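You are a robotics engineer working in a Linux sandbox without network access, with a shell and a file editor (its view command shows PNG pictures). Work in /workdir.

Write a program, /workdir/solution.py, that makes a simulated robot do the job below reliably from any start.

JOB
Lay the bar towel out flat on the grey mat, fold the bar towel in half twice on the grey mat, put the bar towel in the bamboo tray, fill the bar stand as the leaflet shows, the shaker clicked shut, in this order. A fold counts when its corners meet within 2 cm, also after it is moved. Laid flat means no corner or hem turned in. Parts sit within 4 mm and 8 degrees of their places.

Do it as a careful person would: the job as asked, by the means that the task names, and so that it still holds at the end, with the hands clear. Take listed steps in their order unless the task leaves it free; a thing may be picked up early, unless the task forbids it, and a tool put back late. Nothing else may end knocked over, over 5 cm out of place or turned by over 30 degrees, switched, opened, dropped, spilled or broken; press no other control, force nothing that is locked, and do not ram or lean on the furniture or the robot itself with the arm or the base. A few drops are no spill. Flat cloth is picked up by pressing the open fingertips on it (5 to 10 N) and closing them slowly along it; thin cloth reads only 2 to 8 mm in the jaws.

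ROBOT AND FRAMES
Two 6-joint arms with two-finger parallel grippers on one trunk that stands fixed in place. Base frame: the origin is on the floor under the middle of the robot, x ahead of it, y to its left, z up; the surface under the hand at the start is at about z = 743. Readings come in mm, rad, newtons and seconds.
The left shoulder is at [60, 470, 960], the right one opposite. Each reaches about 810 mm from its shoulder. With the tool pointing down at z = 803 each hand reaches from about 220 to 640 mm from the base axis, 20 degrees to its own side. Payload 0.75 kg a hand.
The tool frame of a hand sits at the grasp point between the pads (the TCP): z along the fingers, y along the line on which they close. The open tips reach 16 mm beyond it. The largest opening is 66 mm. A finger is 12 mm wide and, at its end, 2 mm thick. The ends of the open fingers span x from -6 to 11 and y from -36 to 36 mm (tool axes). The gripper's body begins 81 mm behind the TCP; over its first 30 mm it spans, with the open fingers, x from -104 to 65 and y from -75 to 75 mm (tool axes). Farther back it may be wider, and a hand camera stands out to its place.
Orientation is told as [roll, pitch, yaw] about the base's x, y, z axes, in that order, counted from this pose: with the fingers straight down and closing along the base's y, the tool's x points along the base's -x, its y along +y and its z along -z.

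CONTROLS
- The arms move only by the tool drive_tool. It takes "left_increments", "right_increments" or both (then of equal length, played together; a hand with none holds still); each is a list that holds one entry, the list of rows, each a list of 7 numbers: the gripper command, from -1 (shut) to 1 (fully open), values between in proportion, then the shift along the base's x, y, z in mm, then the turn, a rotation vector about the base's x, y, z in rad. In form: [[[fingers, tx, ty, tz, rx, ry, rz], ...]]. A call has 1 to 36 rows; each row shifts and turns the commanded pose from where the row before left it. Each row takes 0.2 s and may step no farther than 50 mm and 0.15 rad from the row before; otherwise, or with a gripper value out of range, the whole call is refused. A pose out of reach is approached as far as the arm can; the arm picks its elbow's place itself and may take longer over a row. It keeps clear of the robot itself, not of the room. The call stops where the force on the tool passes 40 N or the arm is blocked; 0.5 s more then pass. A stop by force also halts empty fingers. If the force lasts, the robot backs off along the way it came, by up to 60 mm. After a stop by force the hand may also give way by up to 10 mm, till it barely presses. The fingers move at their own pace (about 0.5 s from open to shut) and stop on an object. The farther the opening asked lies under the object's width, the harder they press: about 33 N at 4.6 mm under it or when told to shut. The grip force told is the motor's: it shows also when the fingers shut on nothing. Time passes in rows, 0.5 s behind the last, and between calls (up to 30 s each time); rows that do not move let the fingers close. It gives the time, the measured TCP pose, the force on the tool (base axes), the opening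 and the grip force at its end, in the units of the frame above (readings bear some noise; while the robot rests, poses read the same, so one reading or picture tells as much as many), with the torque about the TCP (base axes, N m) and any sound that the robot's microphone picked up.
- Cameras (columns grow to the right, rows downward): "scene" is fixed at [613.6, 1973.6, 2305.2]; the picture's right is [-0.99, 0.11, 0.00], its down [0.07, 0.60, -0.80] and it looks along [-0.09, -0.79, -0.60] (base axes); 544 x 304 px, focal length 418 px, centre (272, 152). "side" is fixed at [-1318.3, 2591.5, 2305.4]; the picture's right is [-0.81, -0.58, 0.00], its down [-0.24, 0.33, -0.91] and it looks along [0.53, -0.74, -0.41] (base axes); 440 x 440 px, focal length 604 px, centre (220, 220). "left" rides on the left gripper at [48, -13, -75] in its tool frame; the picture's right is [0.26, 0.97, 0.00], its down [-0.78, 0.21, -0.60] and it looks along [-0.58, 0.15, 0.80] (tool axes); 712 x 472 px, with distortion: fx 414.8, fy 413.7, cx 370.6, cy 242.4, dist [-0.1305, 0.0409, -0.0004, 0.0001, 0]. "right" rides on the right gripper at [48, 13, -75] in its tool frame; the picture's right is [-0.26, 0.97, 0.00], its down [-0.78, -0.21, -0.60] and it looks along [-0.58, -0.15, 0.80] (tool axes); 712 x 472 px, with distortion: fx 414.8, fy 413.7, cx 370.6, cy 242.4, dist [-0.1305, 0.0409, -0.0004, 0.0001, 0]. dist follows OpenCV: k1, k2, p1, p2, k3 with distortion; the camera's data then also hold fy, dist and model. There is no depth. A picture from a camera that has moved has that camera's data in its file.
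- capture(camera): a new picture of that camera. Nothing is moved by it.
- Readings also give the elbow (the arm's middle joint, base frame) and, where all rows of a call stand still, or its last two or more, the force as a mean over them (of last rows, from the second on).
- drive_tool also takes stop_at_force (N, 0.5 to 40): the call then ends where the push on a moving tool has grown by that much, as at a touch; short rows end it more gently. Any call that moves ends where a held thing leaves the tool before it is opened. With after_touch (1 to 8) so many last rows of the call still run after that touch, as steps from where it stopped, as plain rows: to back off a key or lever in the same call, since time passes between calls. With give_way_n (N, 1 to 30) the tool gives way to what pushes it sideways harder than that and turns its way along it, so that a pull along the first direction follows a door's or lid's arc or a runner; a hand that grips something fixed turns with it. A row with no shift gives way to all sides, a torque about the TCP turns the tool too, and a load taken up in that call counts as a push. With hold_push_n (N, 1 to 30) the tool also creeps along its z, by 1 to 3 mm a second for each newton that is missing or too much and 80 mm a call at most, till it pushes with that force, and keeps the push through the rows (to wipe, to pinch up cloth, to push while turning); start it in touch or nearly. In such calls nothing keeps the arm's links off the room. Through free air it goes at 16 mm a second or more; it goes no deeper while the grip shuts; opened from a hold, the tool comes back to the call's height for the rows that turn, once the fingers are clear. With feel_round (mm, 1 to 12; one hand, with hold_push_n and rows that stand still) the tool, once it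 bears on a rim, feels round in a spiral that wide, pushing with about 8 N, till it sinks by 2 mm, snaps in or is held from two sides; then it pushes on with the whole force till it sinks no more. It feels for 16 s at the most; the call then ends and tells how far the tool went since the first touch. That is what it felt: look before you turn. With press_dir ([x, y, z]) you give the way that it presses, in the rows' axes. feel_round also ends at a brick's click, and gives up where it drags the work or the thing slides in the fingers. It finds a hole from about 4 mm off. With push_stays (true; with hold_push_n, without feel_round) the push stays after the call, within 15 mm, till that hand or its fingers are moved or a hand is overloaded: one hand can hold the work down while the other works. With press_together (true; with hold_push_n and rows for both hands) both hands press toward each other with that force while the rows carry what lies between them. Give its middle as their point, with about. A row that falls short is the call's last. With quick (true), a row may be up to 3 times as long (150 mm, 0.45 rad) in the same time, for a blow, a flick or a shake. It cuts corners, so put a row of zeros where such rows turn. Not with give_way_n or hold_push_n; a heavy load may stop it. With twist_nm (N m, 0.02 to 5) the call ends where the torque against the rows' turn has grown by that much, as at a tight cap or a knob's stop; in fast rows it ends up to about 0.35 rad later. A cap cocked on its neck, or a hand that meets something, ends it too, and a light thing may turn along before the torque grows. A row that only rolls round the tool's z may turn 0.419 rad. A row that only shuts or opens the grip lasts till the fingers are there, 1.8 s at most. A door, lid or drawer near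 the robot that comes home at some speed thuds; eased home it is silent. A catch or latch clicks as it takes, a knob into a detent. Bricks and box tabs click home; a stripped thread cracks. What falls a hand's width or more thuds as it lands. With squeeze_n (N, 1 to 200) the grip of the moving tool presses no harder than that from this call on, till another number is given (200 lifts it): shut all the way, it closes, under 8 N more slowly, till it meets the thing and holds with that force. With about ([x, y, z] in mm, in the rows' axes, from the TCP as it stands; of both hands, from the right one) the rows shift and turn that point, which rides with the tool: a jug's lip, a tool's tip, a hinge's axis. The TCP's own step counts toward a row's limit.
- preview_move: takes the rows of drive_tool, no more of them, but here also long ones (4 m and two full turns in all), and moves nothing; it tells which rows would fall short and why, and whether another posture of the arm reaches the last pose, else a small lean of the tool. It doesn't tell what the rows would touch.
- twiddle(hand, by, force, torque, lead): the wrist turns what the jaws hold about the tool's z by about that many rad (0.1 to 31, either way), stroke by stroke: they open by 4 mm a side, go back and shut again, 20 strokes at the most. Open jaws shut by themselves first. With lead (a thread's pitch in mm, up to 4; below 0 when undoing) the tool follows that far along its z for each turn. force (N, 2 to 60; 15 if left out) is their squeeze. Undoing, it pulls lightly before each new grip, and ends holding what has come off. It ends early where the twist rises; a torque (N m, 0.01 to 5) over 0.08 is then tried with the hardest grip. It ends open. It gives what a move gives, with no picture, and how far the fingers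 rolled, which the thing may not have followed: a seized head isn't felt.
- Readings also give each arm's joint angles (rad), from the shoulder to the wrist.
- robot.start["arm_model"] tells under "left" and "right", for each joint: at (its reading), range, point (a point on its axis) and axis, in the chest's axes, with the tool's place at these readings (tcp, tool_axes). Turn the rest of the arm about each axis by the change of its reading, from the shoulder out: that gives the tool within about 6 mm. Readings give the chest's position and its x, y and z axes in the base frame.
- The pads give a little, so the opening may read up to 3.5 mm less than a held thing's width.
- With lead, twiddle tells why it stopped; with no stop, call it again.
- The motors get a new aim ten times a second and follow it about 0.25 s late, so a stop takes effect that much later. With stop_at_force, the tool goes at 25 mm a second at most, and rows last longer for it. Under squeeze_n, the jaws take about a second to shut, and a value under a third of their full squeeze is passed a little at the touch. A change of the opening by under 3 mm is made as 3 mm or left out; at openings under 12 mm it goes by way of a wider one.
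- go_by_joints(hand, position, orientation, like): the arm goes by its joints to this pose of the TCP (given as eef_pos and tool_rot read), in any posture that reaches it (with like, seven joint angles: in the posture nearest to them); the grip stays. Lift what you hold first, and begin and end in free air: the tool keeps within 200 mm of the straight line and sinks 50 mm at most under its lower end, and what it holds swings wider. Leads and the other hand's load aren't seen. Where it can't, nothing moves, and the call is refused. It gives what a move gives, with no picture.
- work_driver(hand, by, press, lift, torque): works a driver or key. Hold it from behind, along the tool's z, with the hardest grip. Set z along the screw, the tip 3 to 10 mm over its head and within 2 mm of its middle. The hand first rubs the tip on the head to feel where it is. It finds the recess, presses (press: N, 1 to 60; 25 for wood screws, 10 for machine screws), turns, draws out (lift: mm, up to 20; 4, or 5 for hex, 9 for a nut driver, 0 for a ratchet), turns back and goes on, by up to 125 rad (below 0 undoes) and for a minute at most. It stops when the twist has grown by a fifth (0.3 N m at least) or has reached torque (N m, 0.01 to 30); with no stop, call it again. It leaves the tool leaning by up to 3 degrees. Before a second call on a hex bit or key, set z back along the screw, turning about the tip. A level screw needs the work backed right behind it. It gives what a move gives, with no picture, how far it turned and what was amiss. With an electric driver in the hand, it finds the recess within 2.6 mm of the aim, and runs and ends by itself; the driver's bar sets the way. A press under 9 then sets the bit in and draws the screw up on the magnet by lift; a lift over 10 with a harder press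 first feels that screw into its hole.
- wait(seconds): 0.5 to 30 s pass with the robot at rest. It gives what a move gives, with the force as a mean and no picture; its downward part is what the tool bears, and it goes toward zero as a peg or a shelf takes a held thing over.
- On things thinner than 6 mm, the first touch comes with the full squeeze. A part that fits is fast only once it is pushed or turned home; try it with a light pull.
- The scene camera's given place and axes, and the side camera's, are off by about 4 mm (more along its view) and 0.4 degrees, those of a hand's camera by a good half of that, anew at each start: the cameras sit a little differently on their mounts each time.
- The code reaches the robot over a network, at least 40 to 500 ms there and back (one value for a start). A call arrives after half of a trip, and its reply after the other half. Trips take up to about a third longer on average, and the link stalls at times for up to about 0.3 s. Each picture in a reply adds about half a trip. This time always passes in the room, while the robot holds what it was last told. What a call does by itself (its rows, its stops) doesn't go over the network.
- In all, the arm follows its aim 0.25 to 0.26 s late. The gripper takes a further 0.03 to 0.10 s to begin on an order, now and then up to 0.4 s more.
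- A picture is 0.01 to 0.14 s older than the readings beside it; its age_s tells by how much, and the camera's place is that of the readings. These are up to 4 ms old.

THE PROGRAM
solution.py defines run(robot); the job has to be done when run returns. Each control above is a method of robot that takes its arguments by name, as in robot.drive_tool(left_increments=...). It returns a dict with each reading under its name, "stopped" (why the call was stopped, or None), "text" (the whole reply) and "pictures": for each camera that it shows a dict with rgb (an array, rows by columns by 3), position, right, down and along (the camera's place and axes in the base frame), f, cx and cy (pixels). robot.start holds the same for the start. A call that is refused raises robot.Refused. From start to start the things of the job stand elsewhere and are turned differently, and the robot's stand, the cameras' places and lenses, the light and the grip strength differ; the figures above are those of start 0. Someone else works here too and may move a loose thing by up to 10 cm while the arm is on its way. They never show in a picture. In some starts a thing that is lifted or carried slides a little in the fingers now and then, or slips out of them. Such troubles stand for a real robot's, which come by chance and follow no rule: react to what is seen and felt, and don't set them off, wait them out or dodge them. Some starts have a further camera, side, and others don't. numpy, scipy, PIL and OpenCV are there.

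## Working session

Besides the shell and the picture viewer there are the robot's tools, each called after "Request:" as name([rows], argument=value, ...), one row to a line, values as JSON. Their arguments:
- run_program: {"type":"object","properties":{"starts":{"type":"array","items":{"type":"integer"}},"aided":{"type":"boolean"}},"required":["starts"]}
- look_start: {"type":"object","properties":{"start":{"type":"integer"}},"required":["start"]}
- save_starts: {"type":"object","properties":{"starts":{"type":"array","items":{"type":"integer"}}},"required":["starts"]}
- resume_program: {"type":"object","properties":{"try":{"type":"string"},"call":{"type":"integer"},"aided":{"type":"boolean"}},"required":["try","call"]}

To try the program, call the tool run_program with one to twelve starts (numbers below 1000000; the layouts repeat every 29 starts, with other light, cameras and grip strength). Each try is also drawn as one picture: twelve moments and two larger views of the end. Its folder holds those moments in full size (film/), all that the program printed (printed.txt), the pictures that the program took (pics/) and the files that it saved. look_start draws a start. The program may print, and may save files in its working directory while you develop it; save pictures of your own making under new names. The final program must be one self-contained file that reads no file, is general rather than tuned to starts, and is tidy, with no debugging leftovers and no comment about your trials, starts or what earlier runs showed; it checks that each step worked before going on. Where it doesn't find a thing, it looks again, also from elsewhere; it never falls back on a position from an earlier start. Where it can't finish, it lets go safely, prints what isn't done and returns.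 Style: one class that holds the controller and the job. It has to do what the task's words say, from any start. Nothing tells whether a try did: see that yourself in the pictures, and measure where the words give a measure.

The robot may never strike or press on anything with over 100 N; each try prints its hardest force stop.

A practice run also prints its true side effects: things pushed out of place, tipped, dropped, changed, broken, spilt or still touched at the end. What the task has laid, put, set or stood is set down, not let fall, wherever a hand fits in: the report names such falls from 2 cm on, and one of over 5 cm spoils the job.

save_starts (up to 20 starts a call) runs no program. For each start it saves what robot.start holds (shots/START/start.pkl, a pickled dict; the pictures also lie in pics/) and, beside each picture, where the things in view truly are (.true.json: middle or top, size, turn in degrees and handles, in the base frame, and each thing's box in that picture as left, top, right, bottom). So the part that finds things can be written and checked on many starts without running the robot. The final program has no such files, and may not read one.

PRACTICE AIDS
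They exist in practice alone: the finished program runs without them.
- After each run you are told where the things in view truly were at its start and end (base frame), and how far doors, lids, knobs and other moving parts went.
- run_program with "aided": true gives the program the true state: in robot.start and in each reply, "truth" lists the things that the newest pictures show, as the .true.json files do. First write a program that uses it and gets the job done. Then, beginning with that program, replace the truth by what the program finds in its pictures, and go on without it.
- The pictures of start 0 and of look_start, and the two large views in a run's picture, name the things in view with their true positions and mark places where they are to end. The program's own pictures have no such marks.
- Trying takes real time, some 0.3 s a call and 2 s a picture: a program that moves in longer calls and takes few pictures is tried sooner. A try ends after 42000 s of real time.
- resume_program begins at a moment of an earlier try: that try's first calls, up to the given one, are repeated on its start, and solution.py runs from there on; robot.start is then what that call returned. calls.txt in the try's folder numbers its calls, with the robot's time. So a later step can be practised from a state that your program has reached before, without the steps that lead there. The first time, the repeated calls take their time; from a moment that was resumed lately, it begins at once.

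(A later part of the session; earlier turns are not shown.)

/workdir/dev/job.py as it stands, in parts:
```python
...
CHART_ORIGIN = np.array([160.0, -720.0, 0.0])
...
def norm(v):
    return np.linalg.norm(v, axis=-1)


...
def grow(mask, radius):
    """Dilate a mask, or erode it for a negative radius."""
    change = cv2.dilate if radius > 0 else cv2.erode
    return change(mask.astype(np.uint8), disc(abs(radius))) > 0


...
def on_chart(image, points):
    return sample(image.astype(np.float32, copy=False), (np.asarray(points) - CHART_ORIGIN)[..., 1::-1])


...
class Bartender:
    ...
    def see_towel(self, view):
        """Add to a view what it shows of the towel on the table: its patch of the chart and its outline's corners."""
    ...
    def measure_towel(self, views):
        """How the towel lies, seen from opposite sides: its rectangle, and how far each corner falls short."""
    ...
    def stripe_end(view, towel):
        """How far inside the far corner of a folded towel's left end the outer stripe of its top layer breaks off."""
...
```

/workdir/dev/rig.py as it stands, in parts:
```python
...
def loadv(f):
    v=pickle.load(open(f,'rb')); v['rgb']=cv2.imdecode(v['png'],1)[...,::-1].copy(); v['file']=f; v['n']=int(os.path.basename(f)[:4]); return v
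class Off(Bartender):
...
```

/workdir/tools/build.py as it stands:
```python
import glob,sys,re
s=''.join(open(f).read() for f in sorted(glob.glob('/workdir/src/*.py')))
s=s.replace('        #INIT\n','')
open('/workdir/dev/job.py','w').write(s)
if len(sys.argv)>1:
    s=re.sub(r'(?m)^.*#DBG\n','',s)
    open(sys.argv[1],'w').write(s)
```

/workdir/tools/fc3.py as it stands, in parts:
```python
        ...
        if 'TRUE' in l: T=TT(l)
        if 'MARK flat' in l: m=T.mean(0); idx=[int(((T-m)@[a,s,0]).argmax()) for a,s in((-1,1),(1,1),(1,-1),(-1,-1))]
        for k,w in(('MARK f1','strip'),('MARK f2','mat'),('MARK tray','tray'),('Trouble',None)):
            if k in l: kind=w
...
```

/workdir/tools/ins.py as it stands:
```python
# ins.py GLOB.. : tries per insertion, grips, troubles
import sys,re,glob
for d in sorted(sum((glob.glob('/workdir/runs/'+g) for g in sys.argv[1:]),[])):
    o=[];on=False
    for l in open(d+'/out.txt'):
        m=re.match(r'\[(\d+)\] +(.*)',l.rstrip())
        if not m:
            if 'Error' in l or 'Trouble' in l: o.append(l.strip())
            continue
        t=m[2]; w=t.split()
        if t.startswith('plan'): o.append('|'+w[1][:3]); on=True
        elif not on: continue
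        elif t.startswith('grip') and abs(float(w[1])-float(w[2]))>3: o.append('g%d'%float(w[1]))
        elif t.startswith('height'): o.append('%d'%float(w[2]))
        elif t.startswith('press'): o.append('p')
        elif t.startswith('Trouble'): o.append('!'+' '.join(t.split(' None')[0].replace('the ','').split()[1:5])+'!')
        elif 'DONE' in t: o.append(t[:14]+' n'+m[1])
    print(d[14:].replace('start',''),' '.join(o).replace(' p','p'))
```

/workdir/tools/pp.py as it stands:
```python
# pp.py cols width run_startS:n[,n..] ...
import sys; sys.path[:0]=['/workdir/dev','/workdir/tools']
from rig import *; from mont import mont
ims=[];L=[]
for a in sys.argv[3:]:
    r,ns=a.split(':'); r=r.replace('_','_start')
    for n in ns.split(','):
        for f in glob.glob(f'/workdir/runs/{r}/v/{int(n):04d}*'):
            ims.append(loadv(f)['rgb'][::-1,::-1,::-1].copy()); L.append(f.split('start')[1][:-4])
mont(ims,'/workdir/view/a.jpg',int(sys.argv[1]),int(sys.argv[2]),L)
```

Request:
run_program(starts=[267,268,269,270,271,272,273,274,275,276,277,278], aided=true)

```text
start 267: the program ran to its end; ended at 759 s after 429 calls; force stops 0; side effects: none; picture: runs/124_start267/film.png
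truly, at the start (base frame, mm): bar towel middle [617.0, -292.0, 762.0], its own corners [[663.0, -353.0, 744.0], [723.0, -285.0, 747.0], [682.0, -233.0, 741.0], [563.0, -387.0, 741.0]], 20% lying open; grey mat top [406.0, 20.0, 743.0], turned -90.0 degrees; towel tray top [324.0, -401.0, 746.0], turned -88.0 degrees; bamboo bar stand middle [582.0, 407.0, 755.0], turned -80.0 degrees; gold shaker tin middle [344.0, 326.0, 790.0], turned 48.0 degrees; gold jigger middle [258.0, 311.0, 777.0], turned 94.0 degrees; small bitters bottle middle [446.0, 416.0, 785.0], turned 11.0 degrees; wooden muddler middle [310.0, 413.0, 802.0], turned -106.0 degrees; gold strainer dome middle [389.0, 539.0, 764.0], turned 156.0 degrees; gold shaker cap middle [480.0, 283.0, 751.0], turned 127.0 degrees; bamboo tray middle [324.0, -401.0, 751.0], turned -88.0 degrees
truly, at the end (base frame, mm): bar towel middle [320.0, -401.0, 749.0], its own corners [[385.0, -313.0, 748.0], [384.0, -314.0, 747.0], [391.0, -322.0, 752.0], [386.0, -307.0, 750.0]], 27% lying open; grey mat top [406.0, 20.0, 743.0], turned -90.0 degrees; towel tray top [323.0, -409.0, 746.0], turned -88.0 degrees; bamboo bar stand middle [582.0, 407.0, 755.0], turned -80.0 degrees; gold shaker tin middle [571.0, 480.0, 798.0], turned 78.0 degrees; gold jigger middle [581.0, 416.0, 785.0], turned -126.0 degrees; small bitters bottle middle [589.0, 363.0, 793.0], turned -80.0 degrees; wooden muddler middle [598.0, 318.0, 810.0], turned -176.0 degrees; gold strainer dome middle [571.0, 480.0, 865.0], turned 146.0 degrees; gold shaker cap middle [571.0, 480.0, 887.0], turned 148.0 degrees; bamboo tray middle [323.0, -409.0, 751.0], turned -88.0 degrees

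start 268: the program ran to its end; ended at 668 s after 421 calls; force stops 0; side effects: none; picture: runs/124_start268/film.png
truly, at the start (base frame, mm): bar towel middle [628.0, -363.0, 759.0], its own corners [[649.0, -423.0, 741.0], [735.0, -376.0, 762.0], [731.0, -336.0, 753.0], [536.0, -448.0, 741.0]], 22% lying open; grey mat top [406.0, -30.0, 743.0], turned -90.0 degrees; towel tray top [331.0, -431.0, 746.0], turned -87.0 degrees; bamboo bar stand middle [560.0, 375.0, 755.0], turned -62.0 degrees; gold shaker tin middle [309.0, 459.0, 790.0], turned 8.0 degrees; gold jigger middle [305.0, 235.0, 777.0], turned 109.0 degrees; small bitters bottle middle [520.0, 221.0, 785.0], turned 57.0 degrees; wooden muddler middle [285.0, 357.0, 802.0], turned -82.0 degrees; gold strainer dome middle [362.0, 344.0, 764.0], turned -34.0 degrees; gold shaker cap middle [275.0, 307.0, 751.0], turned -90.0 degrees; bamboo tray middle [331.0, -431.0, 751.0], turned -87.0 degrees
truly, at the end (base frame, mm): bar towel middle [331.0, -434.0, 750.0], its own corners [[380.0, -336.0, 749.0], [380.0, -336.0, 747.0], [380.0, -339.0, 752.0], [373.0, -327.0, 747.0]], 26% lying open; grey mat top [406.0, -30.0, 743.0], turned -90.0 degrees; towel tray top [331.0, -431.0, 746.0], turned -87.0 degrees; bamboo bar stand middle [561.0, 375.0, 755.0], turned -62.0 degrees; gold shaker tin middle [525.0, 439.0, 798.0], turned 8.0 degrees; gold jigger middle [557.0, 382.0, 785.0], turned -97.0 degrees; small bitters bottle middle [581.0, 336.0, 793.0], turned -61.0 degrees; wooden muddler middle [603.0, 296.0, 810.0], turned -99.0 degrees; gold strainer dome middle [525.0, 439.0, 865.0], turned 26.0 degrees; gold shaker cap middle [525.0, 439.0, 887.0], turned -132.0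 degrees; bamboo tray middle [331.0, -431.0, 751.0], turned -87.0 degrees

start 269: the program ran to its end; ended at 1139 s after 605 calls; force stops 0; side effects: none; picture: runs/124_start269/film.png
truly, at the start (base frame, mm): bar towel middle [627.0, -422.0, 761.0], its own corners [[629.0, -484.0, 741.0], [732.0, -465.0, 750.0], [615.0, -340.0, 744.0], [592.0, -467.0, 741.0]], 18% lying open; grey mat top [456.0, -30.0, 743.0], turned -90.0 degrees; towel tray top [404.0, -452.0, 746.0], turned -91.0 degrees; bamboo bar stand middle [592.0, 238.0, 755.0], turned -8.0 degrees; gold shaker tin middle [385.0, 305.0, 790.0], turned -3.0 degrees; gold jigger middle [288.0, 280.0, 777.0], turned 5.0 degrees; small bitters bottle middle [445.0, 404.0, 785.0], turned -172.0 degrees; wooden muddler middle [355.0, 376.0, 802.0], turned -86.0 degrees; gold strainer dome middle [325.0, 478.0, 764.0], turned 13.0 degrees; gold shaker cap middle [478.0, 338.0, 751.0], turned 125.0 degrees; bamboo tray middle [404.0, -452.0, 751.0], turned -91.0 degrees
truly, at the end (base frame, mm): bar towel middle [399.0, -465.0, 750.0], its own corners [[462.0, -371.0, 752.0], [460.0, -377.0, 754.0], [463.0, -379.0, 747.0], [464.0, -378.0, 749.0]], 27% lying open; grey mat top [456.0, -30.0, 743.0], turned -90.0 degrees; towel tray top [404.0, -452.0, 746.0], turned -91.0 degrees; bamboo bar stand middle [590.0, 239.0, 755.0], turned -8.0 degrees; gold shaker tin middle [515.0, 249.0, 798.0], turned 5.0 degrees; gold jigger middle [583.0, 240.0, 785.0], turned -62.0 degrees; small bitters bottle middle [633.0, 234.0, 793.0], turned -6.0 degrees; wooden muddler middle [679.0, 226.0, 810.0], turned -106.0 degrees; gold strainer dome middle [515.0, 249.0, 865.0], turned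 12.0 degrees; gold shaker cap middle [515.0, 249.0, 887.0], turned -157.0 degrees; bamboo tray middle [404.0, -452.0, 751.0], turned -91.0 degrees

start 270: the program ran to its end; ended at 716 s after 442 calls; force stops 0; side effects: none; picture: runs/124_start270/film.png
truly, at the start (base frame, mm): bar towel middle [655.0, -443.0, 762.0], its own corners [[687.0, -516.0, 741.0], [755.0, -463.0, 749.0], [722.0, -380.0, 741.0], [576.0, -517.0, 741.0]], 20% lying open; grey mat top [456.0, -30.0, 743.0], turned -90.0 degrees; towel tray top [390.0, -433.0, 746.0], turned -93.0 degrees; bamboo bar stand middle [623.0, 327.0, 755.0], turned -71.0 degrees; gold shaker tin middle [477.0, 483.0, 790.0], turned 171.0 degrees; gold jigger middle [407.0, 300.0, 777.0], turned -139.0 degrees; small bitters bottle middle [298.0, 330.0, 785.0], turned -141.0 degrees; wooden muddler middle [306.0, 410.0, 802.0], turned -61.0 degrees; gold strainer dome middle [427.0, 388.0, 764.0], turned 90.0 degrees; gold shaker cap middle [484.0, 257.0, 751.0], turned 93.0 degrees; bamboo tray middle [390.0, -433.0, 751.0], turned -93.0 degrees
truly, at the end (base frame, mm): bar towel middle [398.0, -438.0, 751.0], its own corners [[464.0, -349.0, 748.0], [464.0, -355.0, 747.0], [468.0, -353.0, 747.0], [453.0, -356.0, 750.0]], 26% lying open; grey mat top [456.0, -30.0, 743.0], turned -90.0 degrees; towel tray top [390.0, -437.0, 746.0], turned -92.0 degrees; bamboo bar stand middle [623.0, 327.0, 755.0], turned -71.0 degrees; gold shaker tin middle [599.0, 397.0, 798.0], turned 161.0 degrees; gold jigger middle [620.0, 334.0, 785.0], turned -8.0 degrees; small bitters bottle middle [639.0, 286.0, 793.0], turned -73.0 degrees; wooden muddler middle [652.0, 244.0, 810.0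], turned -91.0 degrees; gold strainer dome middle [599.0, 397.0, 865.0], turned 91.0 degrees; gold shaker cap middle [599.0, 397.0, 887.0], turned 114.0 degrees; bamboo tray middle [390.0, -437.0, 751.0], turned -92.0 degrees

start 271: the program ran to its end; ended at 834 s after 484 calls; force stops 0; side effects: none; picture: runs/124_start271/film.png
truly, at the start (base frame, mm): bar towel middle [662.0, -362.0, 759.0], its own corners [[685.0, -411.0, 743.0], [769.0, -362.0, 745.0], [746.0, -364.0, 790.0], [574.0, -445.0, 741.0]], 21% lying open; grey mat top [456.0, -30.0, 743.0], turned -90.0 degrees; towel tray top [392.0, -456.0, 746.0], turned -84.0 degrees; bamboo bar stand middle [593.0, 341.0, 755.0], turned -101.0 degrees; gold shaker tin middle [478.0, 426.0, 790.0], turned -110.0 degrees; gold jigger middle [294.0, 503.0, 777.0], turned 93.0 degrees; small bitters bottle middle [360.0, 346.0, 785.0], turned 105.0 degrees; wooden muddler middle [344.0, 284.0, 802.0], turned -74.0 degrees; gold strainer dome middle [440.0, 265.0, 764.0], turned 35.0 degrees; gold shaker cap middle [333.0, 210.0, 751.0], turned 11.0 degrees; bamboo tray middle [392.0, -456.0, 751.0], turned -84.0 degrees
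truly, at the end (base frame, mm): bar towel middle [398.0, -464.0, 750.0], its own corners [[445.0, -368.0, 752.0], [447.0, -366.0, 750.0], [450.0, -366.0, 749.0], [451.0, -368.0, 747.0]], 26% lying open; grey mat top [456.0, -30.0, 743.0], turned -90.0 degrees; towel tray top [392.0, -460.0, 746.0], turned -84.0 degrees; bamboo bar stand middle [593.0, 341.0, 755.0], turned -101.0 degrees; gold shaker tin middle [608.0, 413.0, 798.0], turned -111.0 degrees; gold jigger middle [595.0, 347.0, 785.0], turned 162.0 degrees; small bitters bottle middle [585.0, 298.0, 793.0], turned -102.0 degrees; wooden muddler middle [577.0, 254.0, 810.0], turned -134.0 degrees; gold strainer dome middle [608.0, 413.0, 865.0], turned 86.0 degrees; gold shaker cap middle [608.0, 413.0, 887.0], turned -37.0 degrees; bamboo tray middle [392.0, -460.0, 751.0], turned -84.0 degrees

start 272: the program ran to its end; ended at 699 s after 432 calls; force stops 0; side effects: none; picture: runs/124_start272/film.png
truly, at the start (base frame, mm): bar towel middle [650.0, -357.0, 762.0], its own corners [[675.0, -433.0, 741.0], [757.0, -393.0, 748.0], [674.0, -303.0, 741.0], [595.0, -428.0, 741.0]], 18% lying open; grey mat top [456.0, -30.0, 743.0], turned -90.0 degrees; towel tray top [388.0, -423.0, 746.0], turned -95.0 degrees; bamboo bar stand middle [594.0, 351.0, 755.0], turned -60.0 degrees; gold shaker tin middle [416.0, 327.0, 790.0], turned 157.0 degrees; gold jigger middle [312.0, 456.0, 777.0], turned 147.0 degrees; small bitters bottle middle [401.0, 407.0, 785.0], turned -33.0 degrees; wooden muddler middle [285.0, 332.0, 802.0], turned -114.0 degrees; gold strainer dome middle [419.0, 497.0, 764.0], turned 111.0 degrees; gold shaker cap middle [416.0, 228.0, 751.0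], turned -117.0 degrees; bamboo tray middle [388.0, -423.0, 751.0], turned -95.0 degrees
truly, at the end (base frame, mm): bar towel middle [389.0, -418.0, 749.0], its own corners [[461.0, -335.0, 749.0], [461.0, -336.0, 747.0], [464.0, -343.0, 752.0], [461.0, -328.0, 750.0]], 27% lying open; grey mat top [456.0, -30.0, 743.0], turned -90.0 degrees; towel tray top [388.0, -423.0, 746.0], turned -95.0 degrees; bamboo bar stand middle [594.0, 351.0, 755.0], turned -60.0 degrees; gold shaker tin middle [559.0, 415.0, 798.0], turned 177.0 degrees; gold jigger middle [592.0, 359.0, 785.0], turned -96.0 degrees; small bitters bottle middle [617.0, 312.0, 793.0], turned -61.0 degrees; wooden muddler middle [639.0, 275.0, 810.0], turned -133.0 degrees; gold strainer dome middle [559.0, 415.0, 865.0], turned 101.0 degrees; gold shaker cap middle [559.0, 415.0, 887.0], turned -87.0 degrees; bamboo tray middle [388.0, -423.0, 751.0], turned -95.0 degrees

start 273: the program ran to its end; ended at 867 s after 527 calls; force stops 0; side effects: none; picture: runs/124_start273/film.png
truly, at the start (base frame, mm): bar towel middle [618.0, -342.0, 762.0], its own corners [[626.0, -412.0, 741.0], [721.0, -370.0, 745.0], [711.0, -289.0, 757.0], [519.0, -365.0, 741.0]], 18% lying open; grey mat top [406.0, 20.0, 743.0], turned -90.0 degrees; towel tray top [343.0, -411.0, 746.0], turned -89.0 degrees; bamboo bar stand middle [589.0, 363.0, 755.0], turned -87.0 degrees; gold shaker tin middle [474.0, 308.0, 790.0], turned -176.0 degrees; gold jigger middle [275.0, 578.0, 777.0], turned 95.0 degrees; small bitters bottle middle [359.0, 334.0, 785.0], turned 52.0 degrees; wooden muddler middle [289.0, 446.0, 802.0], turned -124.0 degrees; gold strainer dome middle [389.0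, 466.0, 764.0], turned 32.0 degrees; gold shaker cap middle [304.0, 512.0, 751.0], turned -111.0 degrees; bamboo tray middle [343.0, -411.0, 751.0], turned -89.0 degrees
truly, at the end (base frame, mm): bar towel middle [351.0, -415.0, 750.0], its own corners [[419.0, -331.0, 748.0], [420.0, -333.0, 747.0], [417.0, -331.0, 758.0], [417.0, -323.0, 758.0]], 26% lying open; grey mat top [406.0, 20.0, 743.0], turned -90.0 degrees; towel tray top [343.0, -412.0, 746.0], turned -89.0 degrees; bamboo bar stand middle [590.0, 363.0, 755.0], turned -87.0 degrees; gold shaker tin middle [588.0, 438.0, 798.0], turned -156.0 degrees; gold jigger middle [590.0, 371.0, 785.0], turned 163.0 degrees; small bitters bottle middle [593.0, 318.0, 793.0], turned -83.0 degrees; wooden muddler middle [594.0, 273.0, 810.0], turned -175.0 degrees; gold strainer dome middle [588.0, 438.0, 865.0], turned 14.0 degrees; bamboo tray middle [343.0, -412.0, 751.0], turned -89.0 degrees

start 274: the program ran to its end; ended at 807 s after 464 calls; force stops 0; side effects: none; picture: runs/124_start274/film.png
truly, at the start (base frame, mm): bar towel middle [665.0, -334.0, 757.0], its own corners [[665.0, -408.0, 741.0], [767.0, -387.0, 762.0], [779.0, -312.0, 741.0], [558.0, -383.0, 741.0]], 22% lying open; grey mat top [456.0, 20.0, 743.0], turned -90.0 degrees; towel tray top [392.0, -389.0, 746.0], turned -89.0 degrees; bamboo bar stand middle [582.0, 377.0, 755.0], turned 119.0 degrees; gold shaker tin middle [398.0, 517.0, 790.0], turned -94.0 degrees; gold jigger middle [259.0, 232.0, 777.0], turned 132.0 degrees; small bitters bottle middle [332.0, 388.0, 785.0], turned -63.0 degrees; wooden muddler middle [344.0, 451.0, 802.0], turned -79.0 degrees; gold strainer dome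 middle [404.0, 315.0, 764.0], turned 91.0 degrees; gold shaker cap middle [319.0, 321.0, 751.0], turned 10.0 degrees; bamboo tray middle [392.0, -389.0, 751.0], turned -89.0 degrees
truly, at the end (base frame, mm): bar towel middle [395.0, -396.0, 750.0], its own corners [[453.0, -307.0, 748.0], [455.0, -308.0, 747.0], [458.0, -306.0, 750.0], [460.0, -304.0, 748.0]], 26% lying open; grey mat top [456.0, 20.0, 743.0], turned -90.0 degrees; towel tray top [392.0, -389.0, 746.0], turned -89.0 degrees; bamboo bar stand middle [582.0, 377.0, 755.0], turned 119.0 degrees; gold shaker tin middle [619.0, 313.0, 798.0], turned -135.0 degrees; gold jigger middle [587.0, 370.0, 785.0], turned 120.0 degrees; small bitters bottle middle [562.0, 416.0, 793.0], turned 118.0 degrees; wooden muddler middle [540.0, 456.0, 810.0], turned -138.0 degrees; gold strainer dome middle [619.0, 313.0, 865.0], turned 60.0 degrees; gold shaker cap middle [619.0, 313.0, 887.0], turned -62.0 degrees; bamboo tray middle [392.0, -389.0, 751.0], turned -89.0 degrees

start 275: the program ran to its end; ended at 2141 s after 1071 calls; force stops 0; side effects: none; picture: runs/124_start275/film.png
truly, at the start (base frame, mm): bar towel middle [628.0, -347.0, 762.0], its own corners [[639.0, -411.0, 741.0], [727.0, -353.0, 750.0], [697.0, -271.0, 741.0], [576.0, -418.0, 741.0]], 19% lying open; grey mat top [456.0, -30.0, 743.0], turned -90.0 degrees; towel tray top [386.0, -458.0, 746.0], turned -92.0 degrees; bamboo bar stand middle [602.0, 329.0, 755.0], turned 58.0 degrees; gold shaker tin middle [352.0, 472.0, 790.0], turned 76.0 degrees; gold jigger middle [411.0, 286.0, 777.0], turned -90.0 degrees; small bitters bottle middle [337.0, 249.0, 785.0], turned -60.0 degrees; wooden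 muddler middle [358.0, 394.0, 802.0], turned -81.0 degrees; gold strainer dome middle [453.0, 393.0, 764.0], turned 74.0 degrees; gold shaker cap middle [294.0, 359.0, 751.0], turned 117.0 degrees; bamboo tray middle [386.0, -458.0, 751.0], turned -92.0 degrees
truly, at the end (base frame, mm): bar towel middle [387.0, -461.0, 750.0], its own corners [[453.0, -377.0, 750.0], [454.0, -382.0, 754.0], [451.0, -373.0, 747.0], [452.0, -375.0, 748.0]], 25% lying open; grey mat top [456.0, -30.0, 743.0], turned -90.0 degrees; towel tray top [386.0, -458.0, 746.0], turned -92.0 degrees; bamboo bar stand middle [603.0, 329.0, 755.0], turned 58.0 degrees; gold shaker tin middle [564.0, 266.0, 798.0], turned 56.0 degrees; gold jigger middle [600.0, 321.0, 785.0], turned -157.0 degrees; small bitters bottle middle [627.0, 367.0, 793.0], turned 57.0 degrees; wooden muddler middle [650.0, 405.0, 810.0], turned -60.0 degrees; gold strainer dome middle [564.0, 266.0, 865.0], turned 104.0 degrees; gold shaker cap middle [564.0, 266.0, 887.0], turned 116.0 degrees; bamboo tray middle [386.0, -458.0, 751.0], turned -92.0 degrees

start 276: the program ran to its end; ended at 686 s after 448 calls; force stops 0; side effects: none; picture: runs/124_start276/film.png
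truly, at the start (base frame, mm): bar towel middle [577.0, -488.0, 761.0], its own corners [[611.0, -560.0, 741.0], [681.0, -503.0, 741.0], [658.0, -450.0, 742.0], [511.0, -578.0, 741.0]], 20% lying open; grey mat top [406.0, -80.0, 743.0], turned -90.0 degrees; towel tray top [356.0, -472.0, 746.0], turned -91.0 degrees; bamboo bar stand middle [551.0, 321.0, 755.0], turned -87.0 degrees; gold shaker tin middle [409.0, 382.0, 790.0], turned -158.0 degrees; gold jigger middle [336.0, 318.0, 777.0], turned 172.0 degrees; small bitters bottle middle [276.0, 428.0, 785.0], turned -103.0 degrees; wooden muddler middle [407.0, 236.0, 802.0], turned -87.0 degrees; gold strainer dome middle [340.0, 218.0, 764.0], turned 91.0 degrees; gold shaker cap middle [236.0, 205.0, 751.0], turned -177.0 degrees; bamboo tray middle [356.0, -472.0, 751.0], turned -91.0 degrees
truly, at the end (base frame, mm): bar towel middle [358.0, -465.0, 749.0], its own corners [[423.0, -374.0, 748.0], [420.0, -376.0, 747.0], [427.0, -385.0, 753.0], [421.0, -371.0, 751.0]], 27% lying open; grey mat top [406.0, -80.0, 743.0], turned -90.0 degrees; towel tray top [357.0, -476.0, 746.0], turned -91.0 degrees; bamboo bar stand middle [551.0, 321.0, 755.0], turned -87.0 degrees; gold shaker tin middle [548.0, 395.0, 798.0], turned -159.0 degrees; gold jigger middle [550.0, 329.0, 785.0], turned -65.0 degrees; small bitters bottle middle [555.0, 276.0, 793.0], turned -86.0 degrees; wooden muddler middle [558.0, 231.0, 810.0], turned -138.0 degrees; gold strainer dome middle [548.0, 395.0, 865.0], turned 70.0 degrees; gold shaker cap middle [548.0, 395.0, 887.0], turned -18.0 degrees; bamboo tray middle [357.0, -476.0, 751.0], turned -91.0 degrees

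start 277: the program ran to its end; ended at 1157 s after 628 calls; force stops 0; side effects: none; picture: runs/124_start277/film.png
truly, at the start (base frame, mm): bar towel middle [637.0, -445.0, 764.0], its own corners [[690.0, -508.0, 741.0], [737.0, -447.0, 741.0], [686.0, -374.0, 741.0], [603.0, -541.0, 741.0]], 20% lying open; grey mat top [456.0, -30.0, 743.0], turned -90.0 degrees; towel tray top [396.0, -410.0, 746.0], turned -88.0 degrees; bamboo bar stand middle [570.0, 348.0, 755.0], turned -85.0 degrees; gold shaker tin middle [422.0, 498.0, 790.0], turned 27.0 degrees; gold jigger middle [288.0, 229.0, 777.0], turned 23.0 degrees; small bitters bottle middle [410.0, 276.0, 785.0], turned -48.0 degrees; wooden muddler middle [383.0, 361.0, 802.0], turned -112.0 degrees; gold strainer dome middle [305.0, 320.0, 764.0], turned -143.0 degrees; gold shaker cap middle [438.0, 417.0, 751.0], turned 154.0 degrees; bamboo tray middle [396.0, -410.0, 751.0], turned -88.0 degrees; leaflet middle [795.0, 263.0, 873.0], turned -83.0 degrees
truly, at the end (base frame, mm): bar towel middle [401.0, -412.0, 749.0], its own corners [[463.0, -322.0, 749.0], [463.0, -321.0, 747.0], [463.0, -328.0, 755.0], [460.0, -315.0, 748.0]], 26% lying open; grey mat top [456.0, -30.0, 743.0], turned -90.0 degrees; towel tray top [396.0, -411.0, 746.0], turned -87.0 degrees; bamboo bar stand middle [570.0, 348.0, 755.0], turned -85.0 degrees; gold shaker tin middle [565.0, 422.0, 798.0], turned 17.0 degrees; gold jigger middle [568.0, 357.0, 785.0], turned 162.0 degrees; small bitters bottle middle [575.0, 304.0, 793.0], turned -86.0 degrees; wooden muddler middle [578.0, 259.0, 810.0], turned -172.0 degrees; gold strainer dome middle [565.0, 422.0, 865.0], turned -155.0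 degrees; gold shaker cap middle [565.0, 422.0, 887.0], turned -123.0 degrees; bamboo tray middle [396.0, -411.0, 751.0], turned -87.0 degrees

start 278: the program ran to its end; ended at 827 s after 446 calls; force stops 0; side effects: none; picture: runs/124_start278/film.png
truly, at the start (base frame, mm): bar towel middle [609.0, -342.0, 760.0], its own corners [[611.0, -411.0, 742.0], [710.0, -365.0, 766.0], [672.0, -256.0, 741.0], [541.0, -413.0, 741.0]], 20% lying open; grey mat top [406.0, -30.0, 743.0], turned -90.0 degrees; towel tray top [338.0, -458.0, 746.0], turned -87.0 degrees; bamboo bar stand middle [532.0, 350.0, 755.0], turned -72.0 degrees; gold shaker tin middle [287.0, 490.0, 790.0], turned 93.0 degrees; gold jigger middle [262.0, 321.0, 777.0], turned -91.0 degrees; small bitters bottle middle [359.0, 367.0, 785.0], turned -136.0 degrees; wooden muddler middle [225.0, 385.0, 802.0], turned -88.0 degrees; gold strainer dome middle [379.0, 497.0, 764.0], turned -46.0 degrees; gold shaker cap middle [394.0, 255.0, 751.0], turned 43.0 degrees; bamboo tray middle [338.0, -458.0, 751.0], turned -87.0 degrees
truly, at the end (base frame, mm): bar towel middle [340.0, -469.0, 750.0], its own corners [[401.0, -376.0, 748.0], [401.0, -377.0, 747.0], [398.0, -376.0, 751.0], [399.0, -374.0, 749.0]], 26% lying open; grey mat top [406.0, -30.0, 743.0], turned -90.0 degrees; towel tray top [338.0, -458.0, 746.0], turned -87.0 degrees; bamboo bar stand middle [533.0, 350.0, 755.0], turned -72.0 degrees; gold shaker tin middle [511.0, 421.0, 798.0], turned 83.0 degrees; gold jigger middle [531.0, 358.0, 785.0], turned 59.0 degrees; small bitters bottle middle [546.0, 308.0, 793.0], turned -71.0 degrees; wooden muddler middle [560.0, 264.0, 810.0], turned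 -135.0 degrees; gold strainer dome middle [511.0, 421.0, 865.0], turned -67.0 degrees; gold shaker cap middle [511.0, 421.0, 887.0], turned 65.0 degrees; bamboo tray middle [338.0, -458.0, 751.0], turned -87.0 degrees
```

```bash
cd /workdir && python3 tools/build.py fallback_124.py && cp fallback_124.py solution.py && python3 tools/build.py && mkdir -p /tmp/src_124 && cp src/* /tmp/src_124/ && python3 tools/ov.py 124; python3 tools/layers.py '124_*'; python3 tools/ins.py '124_*'; python3 tools/tips.py '124_*'
```

```text
267 72:A30 t402 W1 L 123:FLAT(1.0) 151:d370[1,0] 156:d370[1,0] 164:d14[-4,6] 183:d15[-5,12] DONE
    BAR DONE
268 72:A30 t418 W1 L 121:FLAT(0.98) 149:d374[0,3] 154:d369[-1,3] 162:d14[0,2] 181:d13[-4,10] DONE
    BAR DONE
269 72:A42 t213 84!end in an open corner! 97:A30 t349 110!end in an open corner! 123:A30 t394 W1 L 171:A30 177!is not in right hand! 194!not where it should be! L L 258:FLAT(0.98) 286:d370[0,0] 291:d358[0,-1] 299:d10[-2,5] 318:d8[-1,4] DONE
    336!tin None [399.6 296.8 857.3]! BAR DONE
270 72:A30 t385 W1 L 123:FLAT(1.0) 153:d368[1,2] 158:d359[1,3] 166:d24[-7,10] 185:d15[-8,0] DONE
    BAR DONE
271 72:A30 t388 W1 101!flap does not lie open! 114:A30 t377 t417 t420 W-1 L 178:FLAT(0.99) 206:d372[0,4] 211:d361[0,3] 219:d9[-1,2] 238:d6[2,-1] DONE
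    BAR DONE
272 72:A30 t388 W1 L 122:FLAT(1.0) 150:d372[1,0] 155:d365[0,1] 163:d14[-4,6] 182:d15[-5,10] DONE
    BAR DONE
273 72:A30 t341 84!end in an open corner! 97:A30 t372 t380 t379 t391 t277 138!end in an open corner! 151:A30 159!is not in right hand! 171:A30 t406 W1 L 222:FLAT(1.0) 249:d371[0,1] 254:d362[1,0] 262:d13[-5,0] 281:d10[-1,0] DONE
    BAR DONE
274 80:A30 t380 t410 t413 W1 L 146:FLAT(0.99) 175:d372[2,-1] 180:d364[2,-1] 188:d10[-4,3] 207:d7[-1,0] DONE
    BAR DONE
275 70:A30 t353 t399 t407 t426 t390 W1 L L 183:FLAT(1.0) 211:d375[-1,4] 216:d365[0,25] 216!of folded towel lies askew! 229:A46 t309 241!end in an open corner! 254:A46 t314 267!end in an open corner! 280:A46 t280 292!end in an open corner! 305:A46 t346 t329 t338 t362 t357 345!end in an open corner! 358:A30 t414 t394 t404 t414 t386 399!end in an open corner! 412:A30 t343 t379 t415 t404 t361 453!end in an open corner! 466:A30 t385 t398 t406 t425 t410 507!end in an open corner! 520:A30 t391 t389 t372 t391 t387 W1 578:A46 W-1 590!flap does not lie open! 603:A46 t295 615!end in an open corner! 628:A30 t404 t403 t427 W-1 L 691!towel does not lie flat! L 736:FLAT(0.99) 767:d372[-1,0] 772:d368[-3,4] 780:d16[-3,12] 799:d9[-5,3] DONE
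    821!tin None [346.5 477.9 841.4]! BAR DONE
276 72:A30 t385 W1 L 143:FLAT(0.97) 171:d374[1,1] 176:d368[0,1] 184:d9[-3,4] 203:d15[-7,7] DONE
    BAR DONE
277 72:A30 t418 W1 L 123:FLAT(1.0) 153:d376[1,0] 158:d365[0,0] 166:d14[-1,6] 185:d21[-9,15] 185!of folded towel lies askew! 195:A46 t349 t362 t341 t464 t465 235!end in an open corner! 248:A46 t324 261!end in an open corner! 274:A30 t413 W-1 L 325:FLAT(1.0) 353:d374[0,4] 358:d365[-1,4] 366:d9[-2,4] 385:d13[-4,6] DONE
    BAR DONE
278 72:A30 t412 W1 L 122:FLAT(1.0) 149:d376[1,2] 154:d365[-1,2] 162:d8[-1,2] 181:d3[1,1] DONE
    240!dome None [383.9 496.1 791.7]! BAR DONE
24_267  sh  3  2 |  -1,  1   2, 14   3,  8 d14 [-4,6] | g8.3   -1, -1   1,  6   6, -9 z 4 d15/15 [-5,12]
24_268  sh -4  0 |  -1,  3  -4, 14  -6, 12 d14 [0,2]  | g6.5    0,  0  -6, 10   0, -3 z 3 d13/14 [-4,10]
24_269  sh  2  4 |  -2,  1  -3, 10  -3,  5 d10 [-2,5] | g3.9   -1, -1  -2,  7  -4,  1 z 5 d 8/ 9 [-1,4]
24_270  sh 11  9 |  -1, -8 -21,-12  -4, -7 d24 [-7,10]| g4.4    0, -6 -11, -7   4, -4 z-1 d15/15 [-8,0]
24_271  sh -2  3 |  -1,  1  -3,  9  -4,  5 d 9 [-1,2] | g5.8    1, -2  -3,  0  -5, -1 z 3 d 6/ 7 [2,-1]
24_272  sh  2  0 |  -2,  2  -1, 14   1,  8 d14 [-4,6] | g8.6    0, -1  -1,  7   4, -8 z 3 d15/15 [-5,10]
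24_273  sh  3  2 |   2, -1  -1, 12  -1,  6 d13 [-5,0] | g5.9    1, -2  -2,  8  -2,  0 z10 d10/15 [-1,0]
24_274  sh  3  0 |   2, -1   7,  8   7,  5 d10 [-4,3] | g3.3    2, -1   7,  3   5,  1 z 2 d 7/ 7 [-1,0]
24_275  sh -3  3 |  -2,  3   0,  5   3,-11 d16 [-3,12]| g12.6  -1,  2   1, -2   2, -7 z 6 d 9/11 [-5,3]
24_276  sh  6  2 |  -3, -3  -2,  6   1,  2 d 9 [-3,4] | g7.8   -3, -2  -2,  3   4,-11 z 5 d15/15 [-7,7]
24_277  sh  3 -1 |  -5,  1  -6, 13  -5,  4 d14 [-1,6] | g7.9   -3, -1  -7,  8   3,-11 z 3 d21/22 [-9,15]
24_277  sh -2 -1 |  -1,  4  -4,  9  -4,  2 d 9 [-2,4] | g3.7    0,  1  -3,  7   0, -6 z 6 d13/15 [-4,6]
24_278  sh  2  1 |  -1,  2  -3,  8  -3,  0 d 8 [-1,2] | g8.5    0, -1  -2,  2  -3,  0 z 3 d 3/ 5 [1,1]
[-1.   1.  -3.   9.  -3.   5.   0.  -1.  -2.   6.   2.  -3.9]
[1.5 3.  3.  4.4 3.  4.4 1.4 1.5 2.1 4.4 3.4 5.8]
124_267 |tin 3 |dom 3p |cap 0pp |jig 1 |bot 1 |mud 2 BAR DONE n427
124_268 |tin 2 |dom 3p |cap 1p |jig 1 |bot 1 |mud 0 BAR DONE n419
124_269 |tin !fingers did not get! |tin 2 |dom 2pp |cap 1p |jig 20 22 3 |bot 1 |mud 1 BAR DONE n603
124_270 |tin 0 |dom 7 3p |cap 1p |jig 0 |bot 1 |mud 2 BAR DONE n440
124_271 |tin 2 |dom 3pp |cap 0p |jig 1 |bot 2 |mud 2 BAR DONE n482
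124_272 |tin 1 |dom 2p |cap 1p |jig 1 |bot 0 |mud 1 BAR DONE n430
124_273 |tin 2 |dom 3pp |cap 1p |jig 0 |bot 2 |mud 2 BAR DONE n525
124_274 |tin 1 |dom 2pp |cap 0p |jig 0 |bot 0 |mud 1 BAR DONE n462
124_275 |tin g45 !fingers missed tin! |tin 1 |dom 2pp |cap 1p |jig 0 |bot 1 |mud 1 BAR DONE n1069
124_276 |tin 0 |dom 2p |cap 2p |jig 0 |bot 1 |mud 1 BAR DONE n446
124_277 |tin 1 |dom 2p |cap 1p |jig 0 |bot 0 |mud 1 BAR DONE n626
124_278 |tin 2 |dom g14 !fingers missed dome! |dom 2p |cap 2p |jig 1 |bot 2 |mud 2 BAR DONE n444
24_267   123 c1: 88 z4  c2: 86 z1  c0: 82 z1  c3: 85 z1  dg02 -3 dg13  0 F1 L[4, 3] R[1, 2]
24_268   121 c1: 84 z1  c2: 69 z3  c0: 85 z1  c3: 79 z1  dg02  4 dg13 -2 F1 L[2, -4] R[2, 0]
24_269   258 c2: 81 z8  c1: 55 z9  c3: 89 z1  c0: 83 z1  dg02  3 dg13  5 F1 L[2, 2] R[7, 4]
24_270   123 c1: 82 z1  c2: 84 z1  c0: 86 z1  c3: 81 z1  dg02  0 dg13 -2 F1 L[0, 11] R[7, 9]
24_271   178 c3: 76 z3  c0: 76 z1  c2: 81 z12 c1: 85 z1  dg02  6 dg13 -3 F1 L[2, -2] R[1, 3]
24_272   122 c1: 88 z1  c2: 82 z1  c0: 84 z3  c3: 77 z2  dg02  1 dg13 -5 F1 L[5, 2] R[1, 0]
24_273   222 c1: 84 z1  c2: 83 z2  c0: 83 z1  c3: 81 z1  dg02  6 dg13 -3 F1 L[-2, 3] R[2, 2]
24_274   146 c1: 82 z3  c2: 64 z1  c0: 81 z1  c3: 77 z1  dg02 10 dg13 -4 F1 L[-1, 3] R[1, 0]
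24_275   151 c0:-46 z14 c3: 87 z1  c1: 86 z5  c2: 80 z1  dg02 21 dg13 21
24_275   183 c1: 85 z1  c2: 81 z6  c0: 79 z1  c3: 85 z1  dg02  1 dg13  5 F1 L[-1, 1] R[1, 4]
24_275   691 c3: 20 z16 c0: 12 z14 c2: 82 z8  c1: 74 z8  dg02 20 dg13 17
24_275   704 c3: 21 z16 c0:  9 z14 c2: 81 z8  c1: 73 z8  dg02 20 dg13 17
24_275   736 c2: 87 z1  c1: 72 z6  c3: 88 z1  c0: 85 z5  dg02  4 dg13  1 F1 L[2, -3] R[-1, 3]
24_276   143 c1: 10 z3  c2: 74 z1  c0: 81 z1  c3: 80 z1  dg02  2 dg13 12 F1 L[3, 6] R[0, 2]
24_277   123 c1: 83 z1  c2: 79 z1  c0: 87 z1  c3: 81 z1  dg02  4 dg13 -3 F1 L[9, 3] R[2, -1]
24_277   325 c1: 84 z2  c2: 85 z2  c0: 84 z1  c3: 77 z5  dg02  3 dg13 -1 F1 L[1, -2] R[2, -1]
24_278   122 c1: 84 z1  c2: 87 z1  c0: 82 z1  c3: 81 z1  dg02 -1 dg13 -2 F1 L[1, 2] R[0, 1]
```

```bash
cd /workdir && grep -E '^\[(21[0-9])\]' runs/124_start275/out.txt | cut -c1-150; python3 tools/pp.py 2 712 124_275:210,215; sed -n '/plan tin/,/Trouble/p' runs/124_start269/out.txt | head -20 | cut -c1-150
```

```text
[211] RECT [139. 275.] 4.0
[211]    TRUE [[-17, 174, 2], [-16, 172, 1], [-18, -201, 1], [-14, -196, 7]] 0.48 778.0 
[211] short [-1, 4]
[211] held 56.25 40.29 2.2
[212]    TRUE [[-17, 174, 2], [-16, 172, 1], [-18, -201, 1], [-14, -196, 7]] 0.48 778.0 
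[216] RECT [139. 133.] 3.0
[216]    TRUE [[-11, -6, 2], [-10, -8, 1], [-5, -371, 62], [0, -365, 70]] 0.47 839.0 
[216] short [0, 25]
[216] Trouble (towel): the top layer of the folded towel lies askew
[327] plan tin 35.47 [  0. 320. 330.]
[329] stand [-0.2  0.4 -0.5 -0.6] 770.72 1.0
[331] check tin [ 1.7 -0.   0. ] 0.81 [ 0.1 -1.4  0. ] 0
[333]    lower [ 0.5 -0.9 35. ] 0 [ 0.3 -1.   2. ]
[334]    lower [ 0.3 -0.  24.5] 0 [ 0.5 -1.1  2.1]
[335]    lower [ 0.4  0.  16.4] 0 [ 0.9 -0.6  1.4]
[336]    lower [ 0.9 -0.2 15.3] 0 [-3.5  4.  14.2]
[336] Trouble: the fingers did not get down to the tin None [399.6 296.8 857.3]
[348] plan tin 35.5 [  0. 320. 330.]
[350] stand [ 0.1  0.6  0.5 -0.2] 771.19 1.0
[352] check tin [ 2.1 -0.3  0. ] 0.82 [ 0.3 -1.7  0. ] 0
[354]    lower [-0.2 -1.1 35.5] 0 [ 0.5 -0.4  1. ]
[355]    lower [-0.2 -1.  25. ] 0 [ 0.6 -0.8  1.7]
[356]    lower [ 0.6 -0.7 18. ] 0 [-0.2 -0.2  1.6]
[357]    lower [ 0.7 -0.3 11.4] 0 [ 1.2 -1.2  2.8]
[358]    lower [0.3 0.1 7. ] 0 [ 1.3 -0.1  2.7]
[359]    lower [-0.5 -0.8  3.7] 0 [ 0.1 -0.7  1.6]
[360]    lower [-0.5  0.2  2.6] 0 [ 0.3 -1.3  1.6]
[361]    lower [-0.1  0.1 -0.4] 0 [ 0.5 -0.6  1.5]
[362] grip 56.4 55.38
```

View /workdir/view/a.jpg

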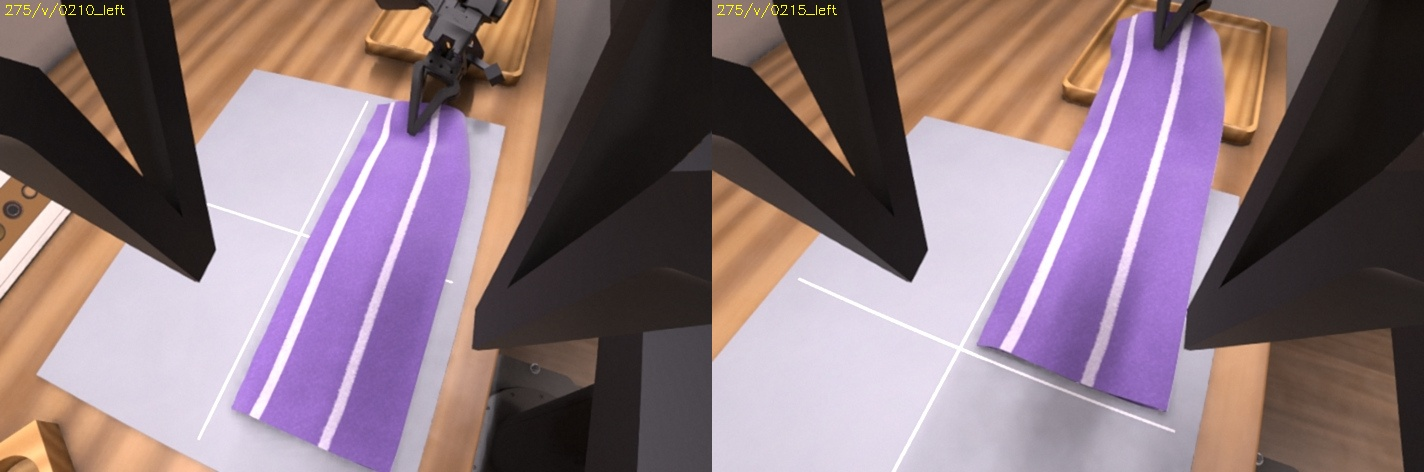

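```bash
cd /workdir && cat > /tmp/st.py <<'EOF'
import sys; sys.path[:0]=['/workdir/dev']
from rig import *
def prof(b,view,towel):
    corner = towel["points"][(towel["points"] @ towel["axes"] @ [0.6, 1, 0]).argmax()]
    points = corner + np.dstack(np.mgrid[-48:22, -92:23]) @ towel["axes"].T[:2]
    tint, inside = on_chart(view["tint"], points), grow(on_chart(view["towel"], points) > 0.5, -2)
    return ndimage.gaussian_filter1d(np.clip(1 - tint / np.percentile(tint, 80), 0, 1) * inside, 2, 0),tint
d='/workdir/runs/124_start275'; b=Off(d); b.say=lambda *a:0
for n in (210,215):
    v=b.see_towel(loadv(d+'/v/%04d_left.pkl'%n)); c=np.argwhere(v['towel'])[:,1].max(); v['towel'][:,:c-135]=False
    t=b.measure_towel([v,v]); w,tint=prof(b,v,t); print(b.stripe_end(v,t)); print((w.max(0)*100).astype(int)[::3]); print(w.argmax(0)[::3]); print((100*np.median(tint[5:20],0)).astype(int)[::3])
EOF
python3 /tmp/st.py
```

```text
(np.int64(22), 4)
[77 82 85 87 82 85 82 80 86 81 81 83 86 86 82 82 82 79 81 76 75 69 72 69 75 78 82 86 88 83  0  0  0  0  0  0  0  0  0]
[28 28 28 28 28 28 27 27 27 27 27 27 27 27 27 27 27 27 27 27 27 27 27 27 27 27 27 28 28 28  0  0  0  0  0  0  0  0  0]
[50 50 50 50 50 50 50 50 50 50 50 50 50 50 50 50 50 50 50 50 50 50 50 50 50 50 50 50 50 50 50 16 10  9 10 10 10 10 10]
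(np.int64(23), 25)
[92 93 92 92 91 90 88 87 87 83 80 82 83 80 77 76 73 70 68 62 60 59 56 56 58 61 62 64 61 23  0  0  0  0  0  0  0  0  0]
[28 28 28 28 28 28 27 27 27 27 27 27 27 27 27 27 27 27 27 27 27 27 27 27 27 28 28 28 28 25  0  0  0  0  0  0  0  0  0]
[50 50 50 50 50 50 50 50 50 50 50 50 50 50 50 50 50 50 50 50 50 50 50 50 50 50 50 50 50 50 40 11 11  7 10 10 10 10  9]
```

```bash
cd /workdir && cat > tools/fc4.py <<'EOF'
# fc4.py GLOB.. : store stripe patches of all recorded strips and folded towels
import sys; sys.path[:0]=['/workdir/dev']
from rig import *
def prof(view,towel):
    corner = towel["points"][(towel["points"] @ towel["axes"] @ [0.6, 1, 0]).argmax()]
    points = corner + np.dstack(np.mgrid[-48:22, -92:23]) @ towel["axes"].T[:2]
    return on_chart(view["tint"], points), grow(on_chart(view["towel"], points) > 0.5, -2)
R=[]
for d in sorted(sum((glob.glob('/workdir/runs/'+g) for g in sys.argv[1:]),[])):
    L=open(d+'/out.txt').read().split('\n'); b=Off(d); b.say=lambda *a:0; V=sorted(glob.glob(d+'/v/*')); N=[int(os.path.basename(f)[:4]) for f in V]
    TT=lambda l:np.array(eval(l[l.index('[['):l.index(']]')+2]),float); kind=None
    for i,l in enumerate(L):
        if 'TRUE' in l: T=TT(l)
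        if 'MARK flat' in l: m=T.mean(0); idx=[int(((T-m)@[a,s,0]).argmax()) for a,s in((-1,1),(1,1),(1,-1),(-1,-1))]
        for k,w in(('MARK f1','strip'),('MARK f2','mat'),('MARK tray','tray'),('Trouble',None)):
            if k in l: kind=w
        if 'RECT' in l and kind:
            n=int(l[1:l.index(']')]); k=max(j for j in range(len(N)) if N[j]<=n); vs=[b.see_towel(loadv(f)) for f in (V[k-1:k+1] if kind!='strip' else [V[k]])]; T=TT(L[i+1])[idx]
            if kind=='strip': vs[0]['towel'][:,:int(T[:2,1].max()+b.mat[1]-150-CHART_ORIGIN[1])]=False
            t=b.measure_towel([vs[0],vs[-1]]); S=T[:2] if kind=='strip' else T
            R.append(dict(run=d[14:].replace('start',''),n=n,kind=kind,P=[prof(v,t) for v in vs],margin=15.3 if idx[1 if kind=='strip' else 3] in(1,2) else 23.3,D=norm(S[:,None,:2]-S[None,:,:2]).max(),S=(S-S[-1])@t['axes']))
pickle.dump(R,open('/workdir/data/fc4.pkl','wb')); print(len(R))
EOF
python3 tools/fc4.py '081_*' '089_*' '090_*' '092_*' '097_*' '098_*' '101_*' '119_*' '121_*' '123_*' '124_*'
cat > /tmp/fc5.py <<'EOF'
import pickle,numpy as np
from scipy import ndimage
R=pickle.load(open('/workdir/data/fc4.pkl','rb'))
def end(tint,inside,rule):
    white = ndimage.gaussian_filter1d(np.clip(1 - tint / np.percentile(tint, 80), 0, 1) * inside, 2, 0)
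    track = [white[:, 3].argmax()] * 6
    for column in white.T[6:]:
        low = max(track[-5] - 2, 0)
        if column[low:low + 5].max() < rule(white,track): break
        track.append(low + column[low:low + 5].argmax())
    return 50 - track[-5], 92 - len(track)
rules=[lambda w,t:0.6*w[t[0],3],lambda w,t:0.45*w[t[0],3],lambda w,t:0.6*w[t[-5],len(t)-5],lambda w,t:0.7*w[t[-5],len(t)-5],lambda w,t:0.8*w[t[-5],len(t)-5]]
for r in R:
    O=np.array([np.mean([end(*p,u) for p in r['P']],0)-[r['margin'],0] for u in rules]); n=np.linalg.norm(O,axis=1)
    if np.ptp(n)>2.5 and n.max()>11: print(r['run'],r['n'],r['kind'],'d%d'%r['D'],'true y %d'%r['S'][:,1].max(),n.round())
EOF
python3 /tmp/fc5.py
```

```text
503
089_75 188 tray d12 true y 12 [16. 21. 21. 16. 16.]
089_76 244 tray d466 true y 378 [17.  4.  4.  4.  4.]
090_103 154 strip d34 true y 0 [70. 64. 53. 69. 70.]
097_129 350 mat d29 true y 8 [14. 14. 14.  9.  7.]
098_147 363 strip d18 true y 17 [10.  5. 10. 11. 11.]
098_147 375 mat d33 true y 15 [16. 15. 16. 16. 19.]
119_203 204 mat d34 true y 0 [30. 27. 10. 15. 26.]
119_208 296 tray d24 true y 19 [18. 11. 19. 19. 20.]
119_210 298 strip d16 true y 15 [ 9.  9.  9. 16. 17.]
119_210 303 strip d16 true y 15 [17.  8.  8. 17. 18.]
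119_211 212 mat d43 true y 8 [43.  0. 47. 47. 48.]
123_248 209 tray d15 true y 15 [ 8.  6.  8.  8. 11.]
123_264 288 mat d25 true y 16 [14. 10. 13. 14. 14.]
124_275 216 strip d2 true y 0 [25.  4.  4.  4.  4.]/tmp/fc5.py:5: RuntimeWarning: divide by zero encountered in divide
  white = ndimage.gaussian_filter1d(np.clip(1 - tint / np.percentile(tint, 80), 0, 1) * inside, 2, 0)
/tmp/fc5.py:5: RuntimeWarning: invalid value encountered in divide
  white = ndimage.gaussian_filter1d(np.clip(1 - tint / np.percentile(tint, 80), 0, 1) * inside, 2, 0)
```

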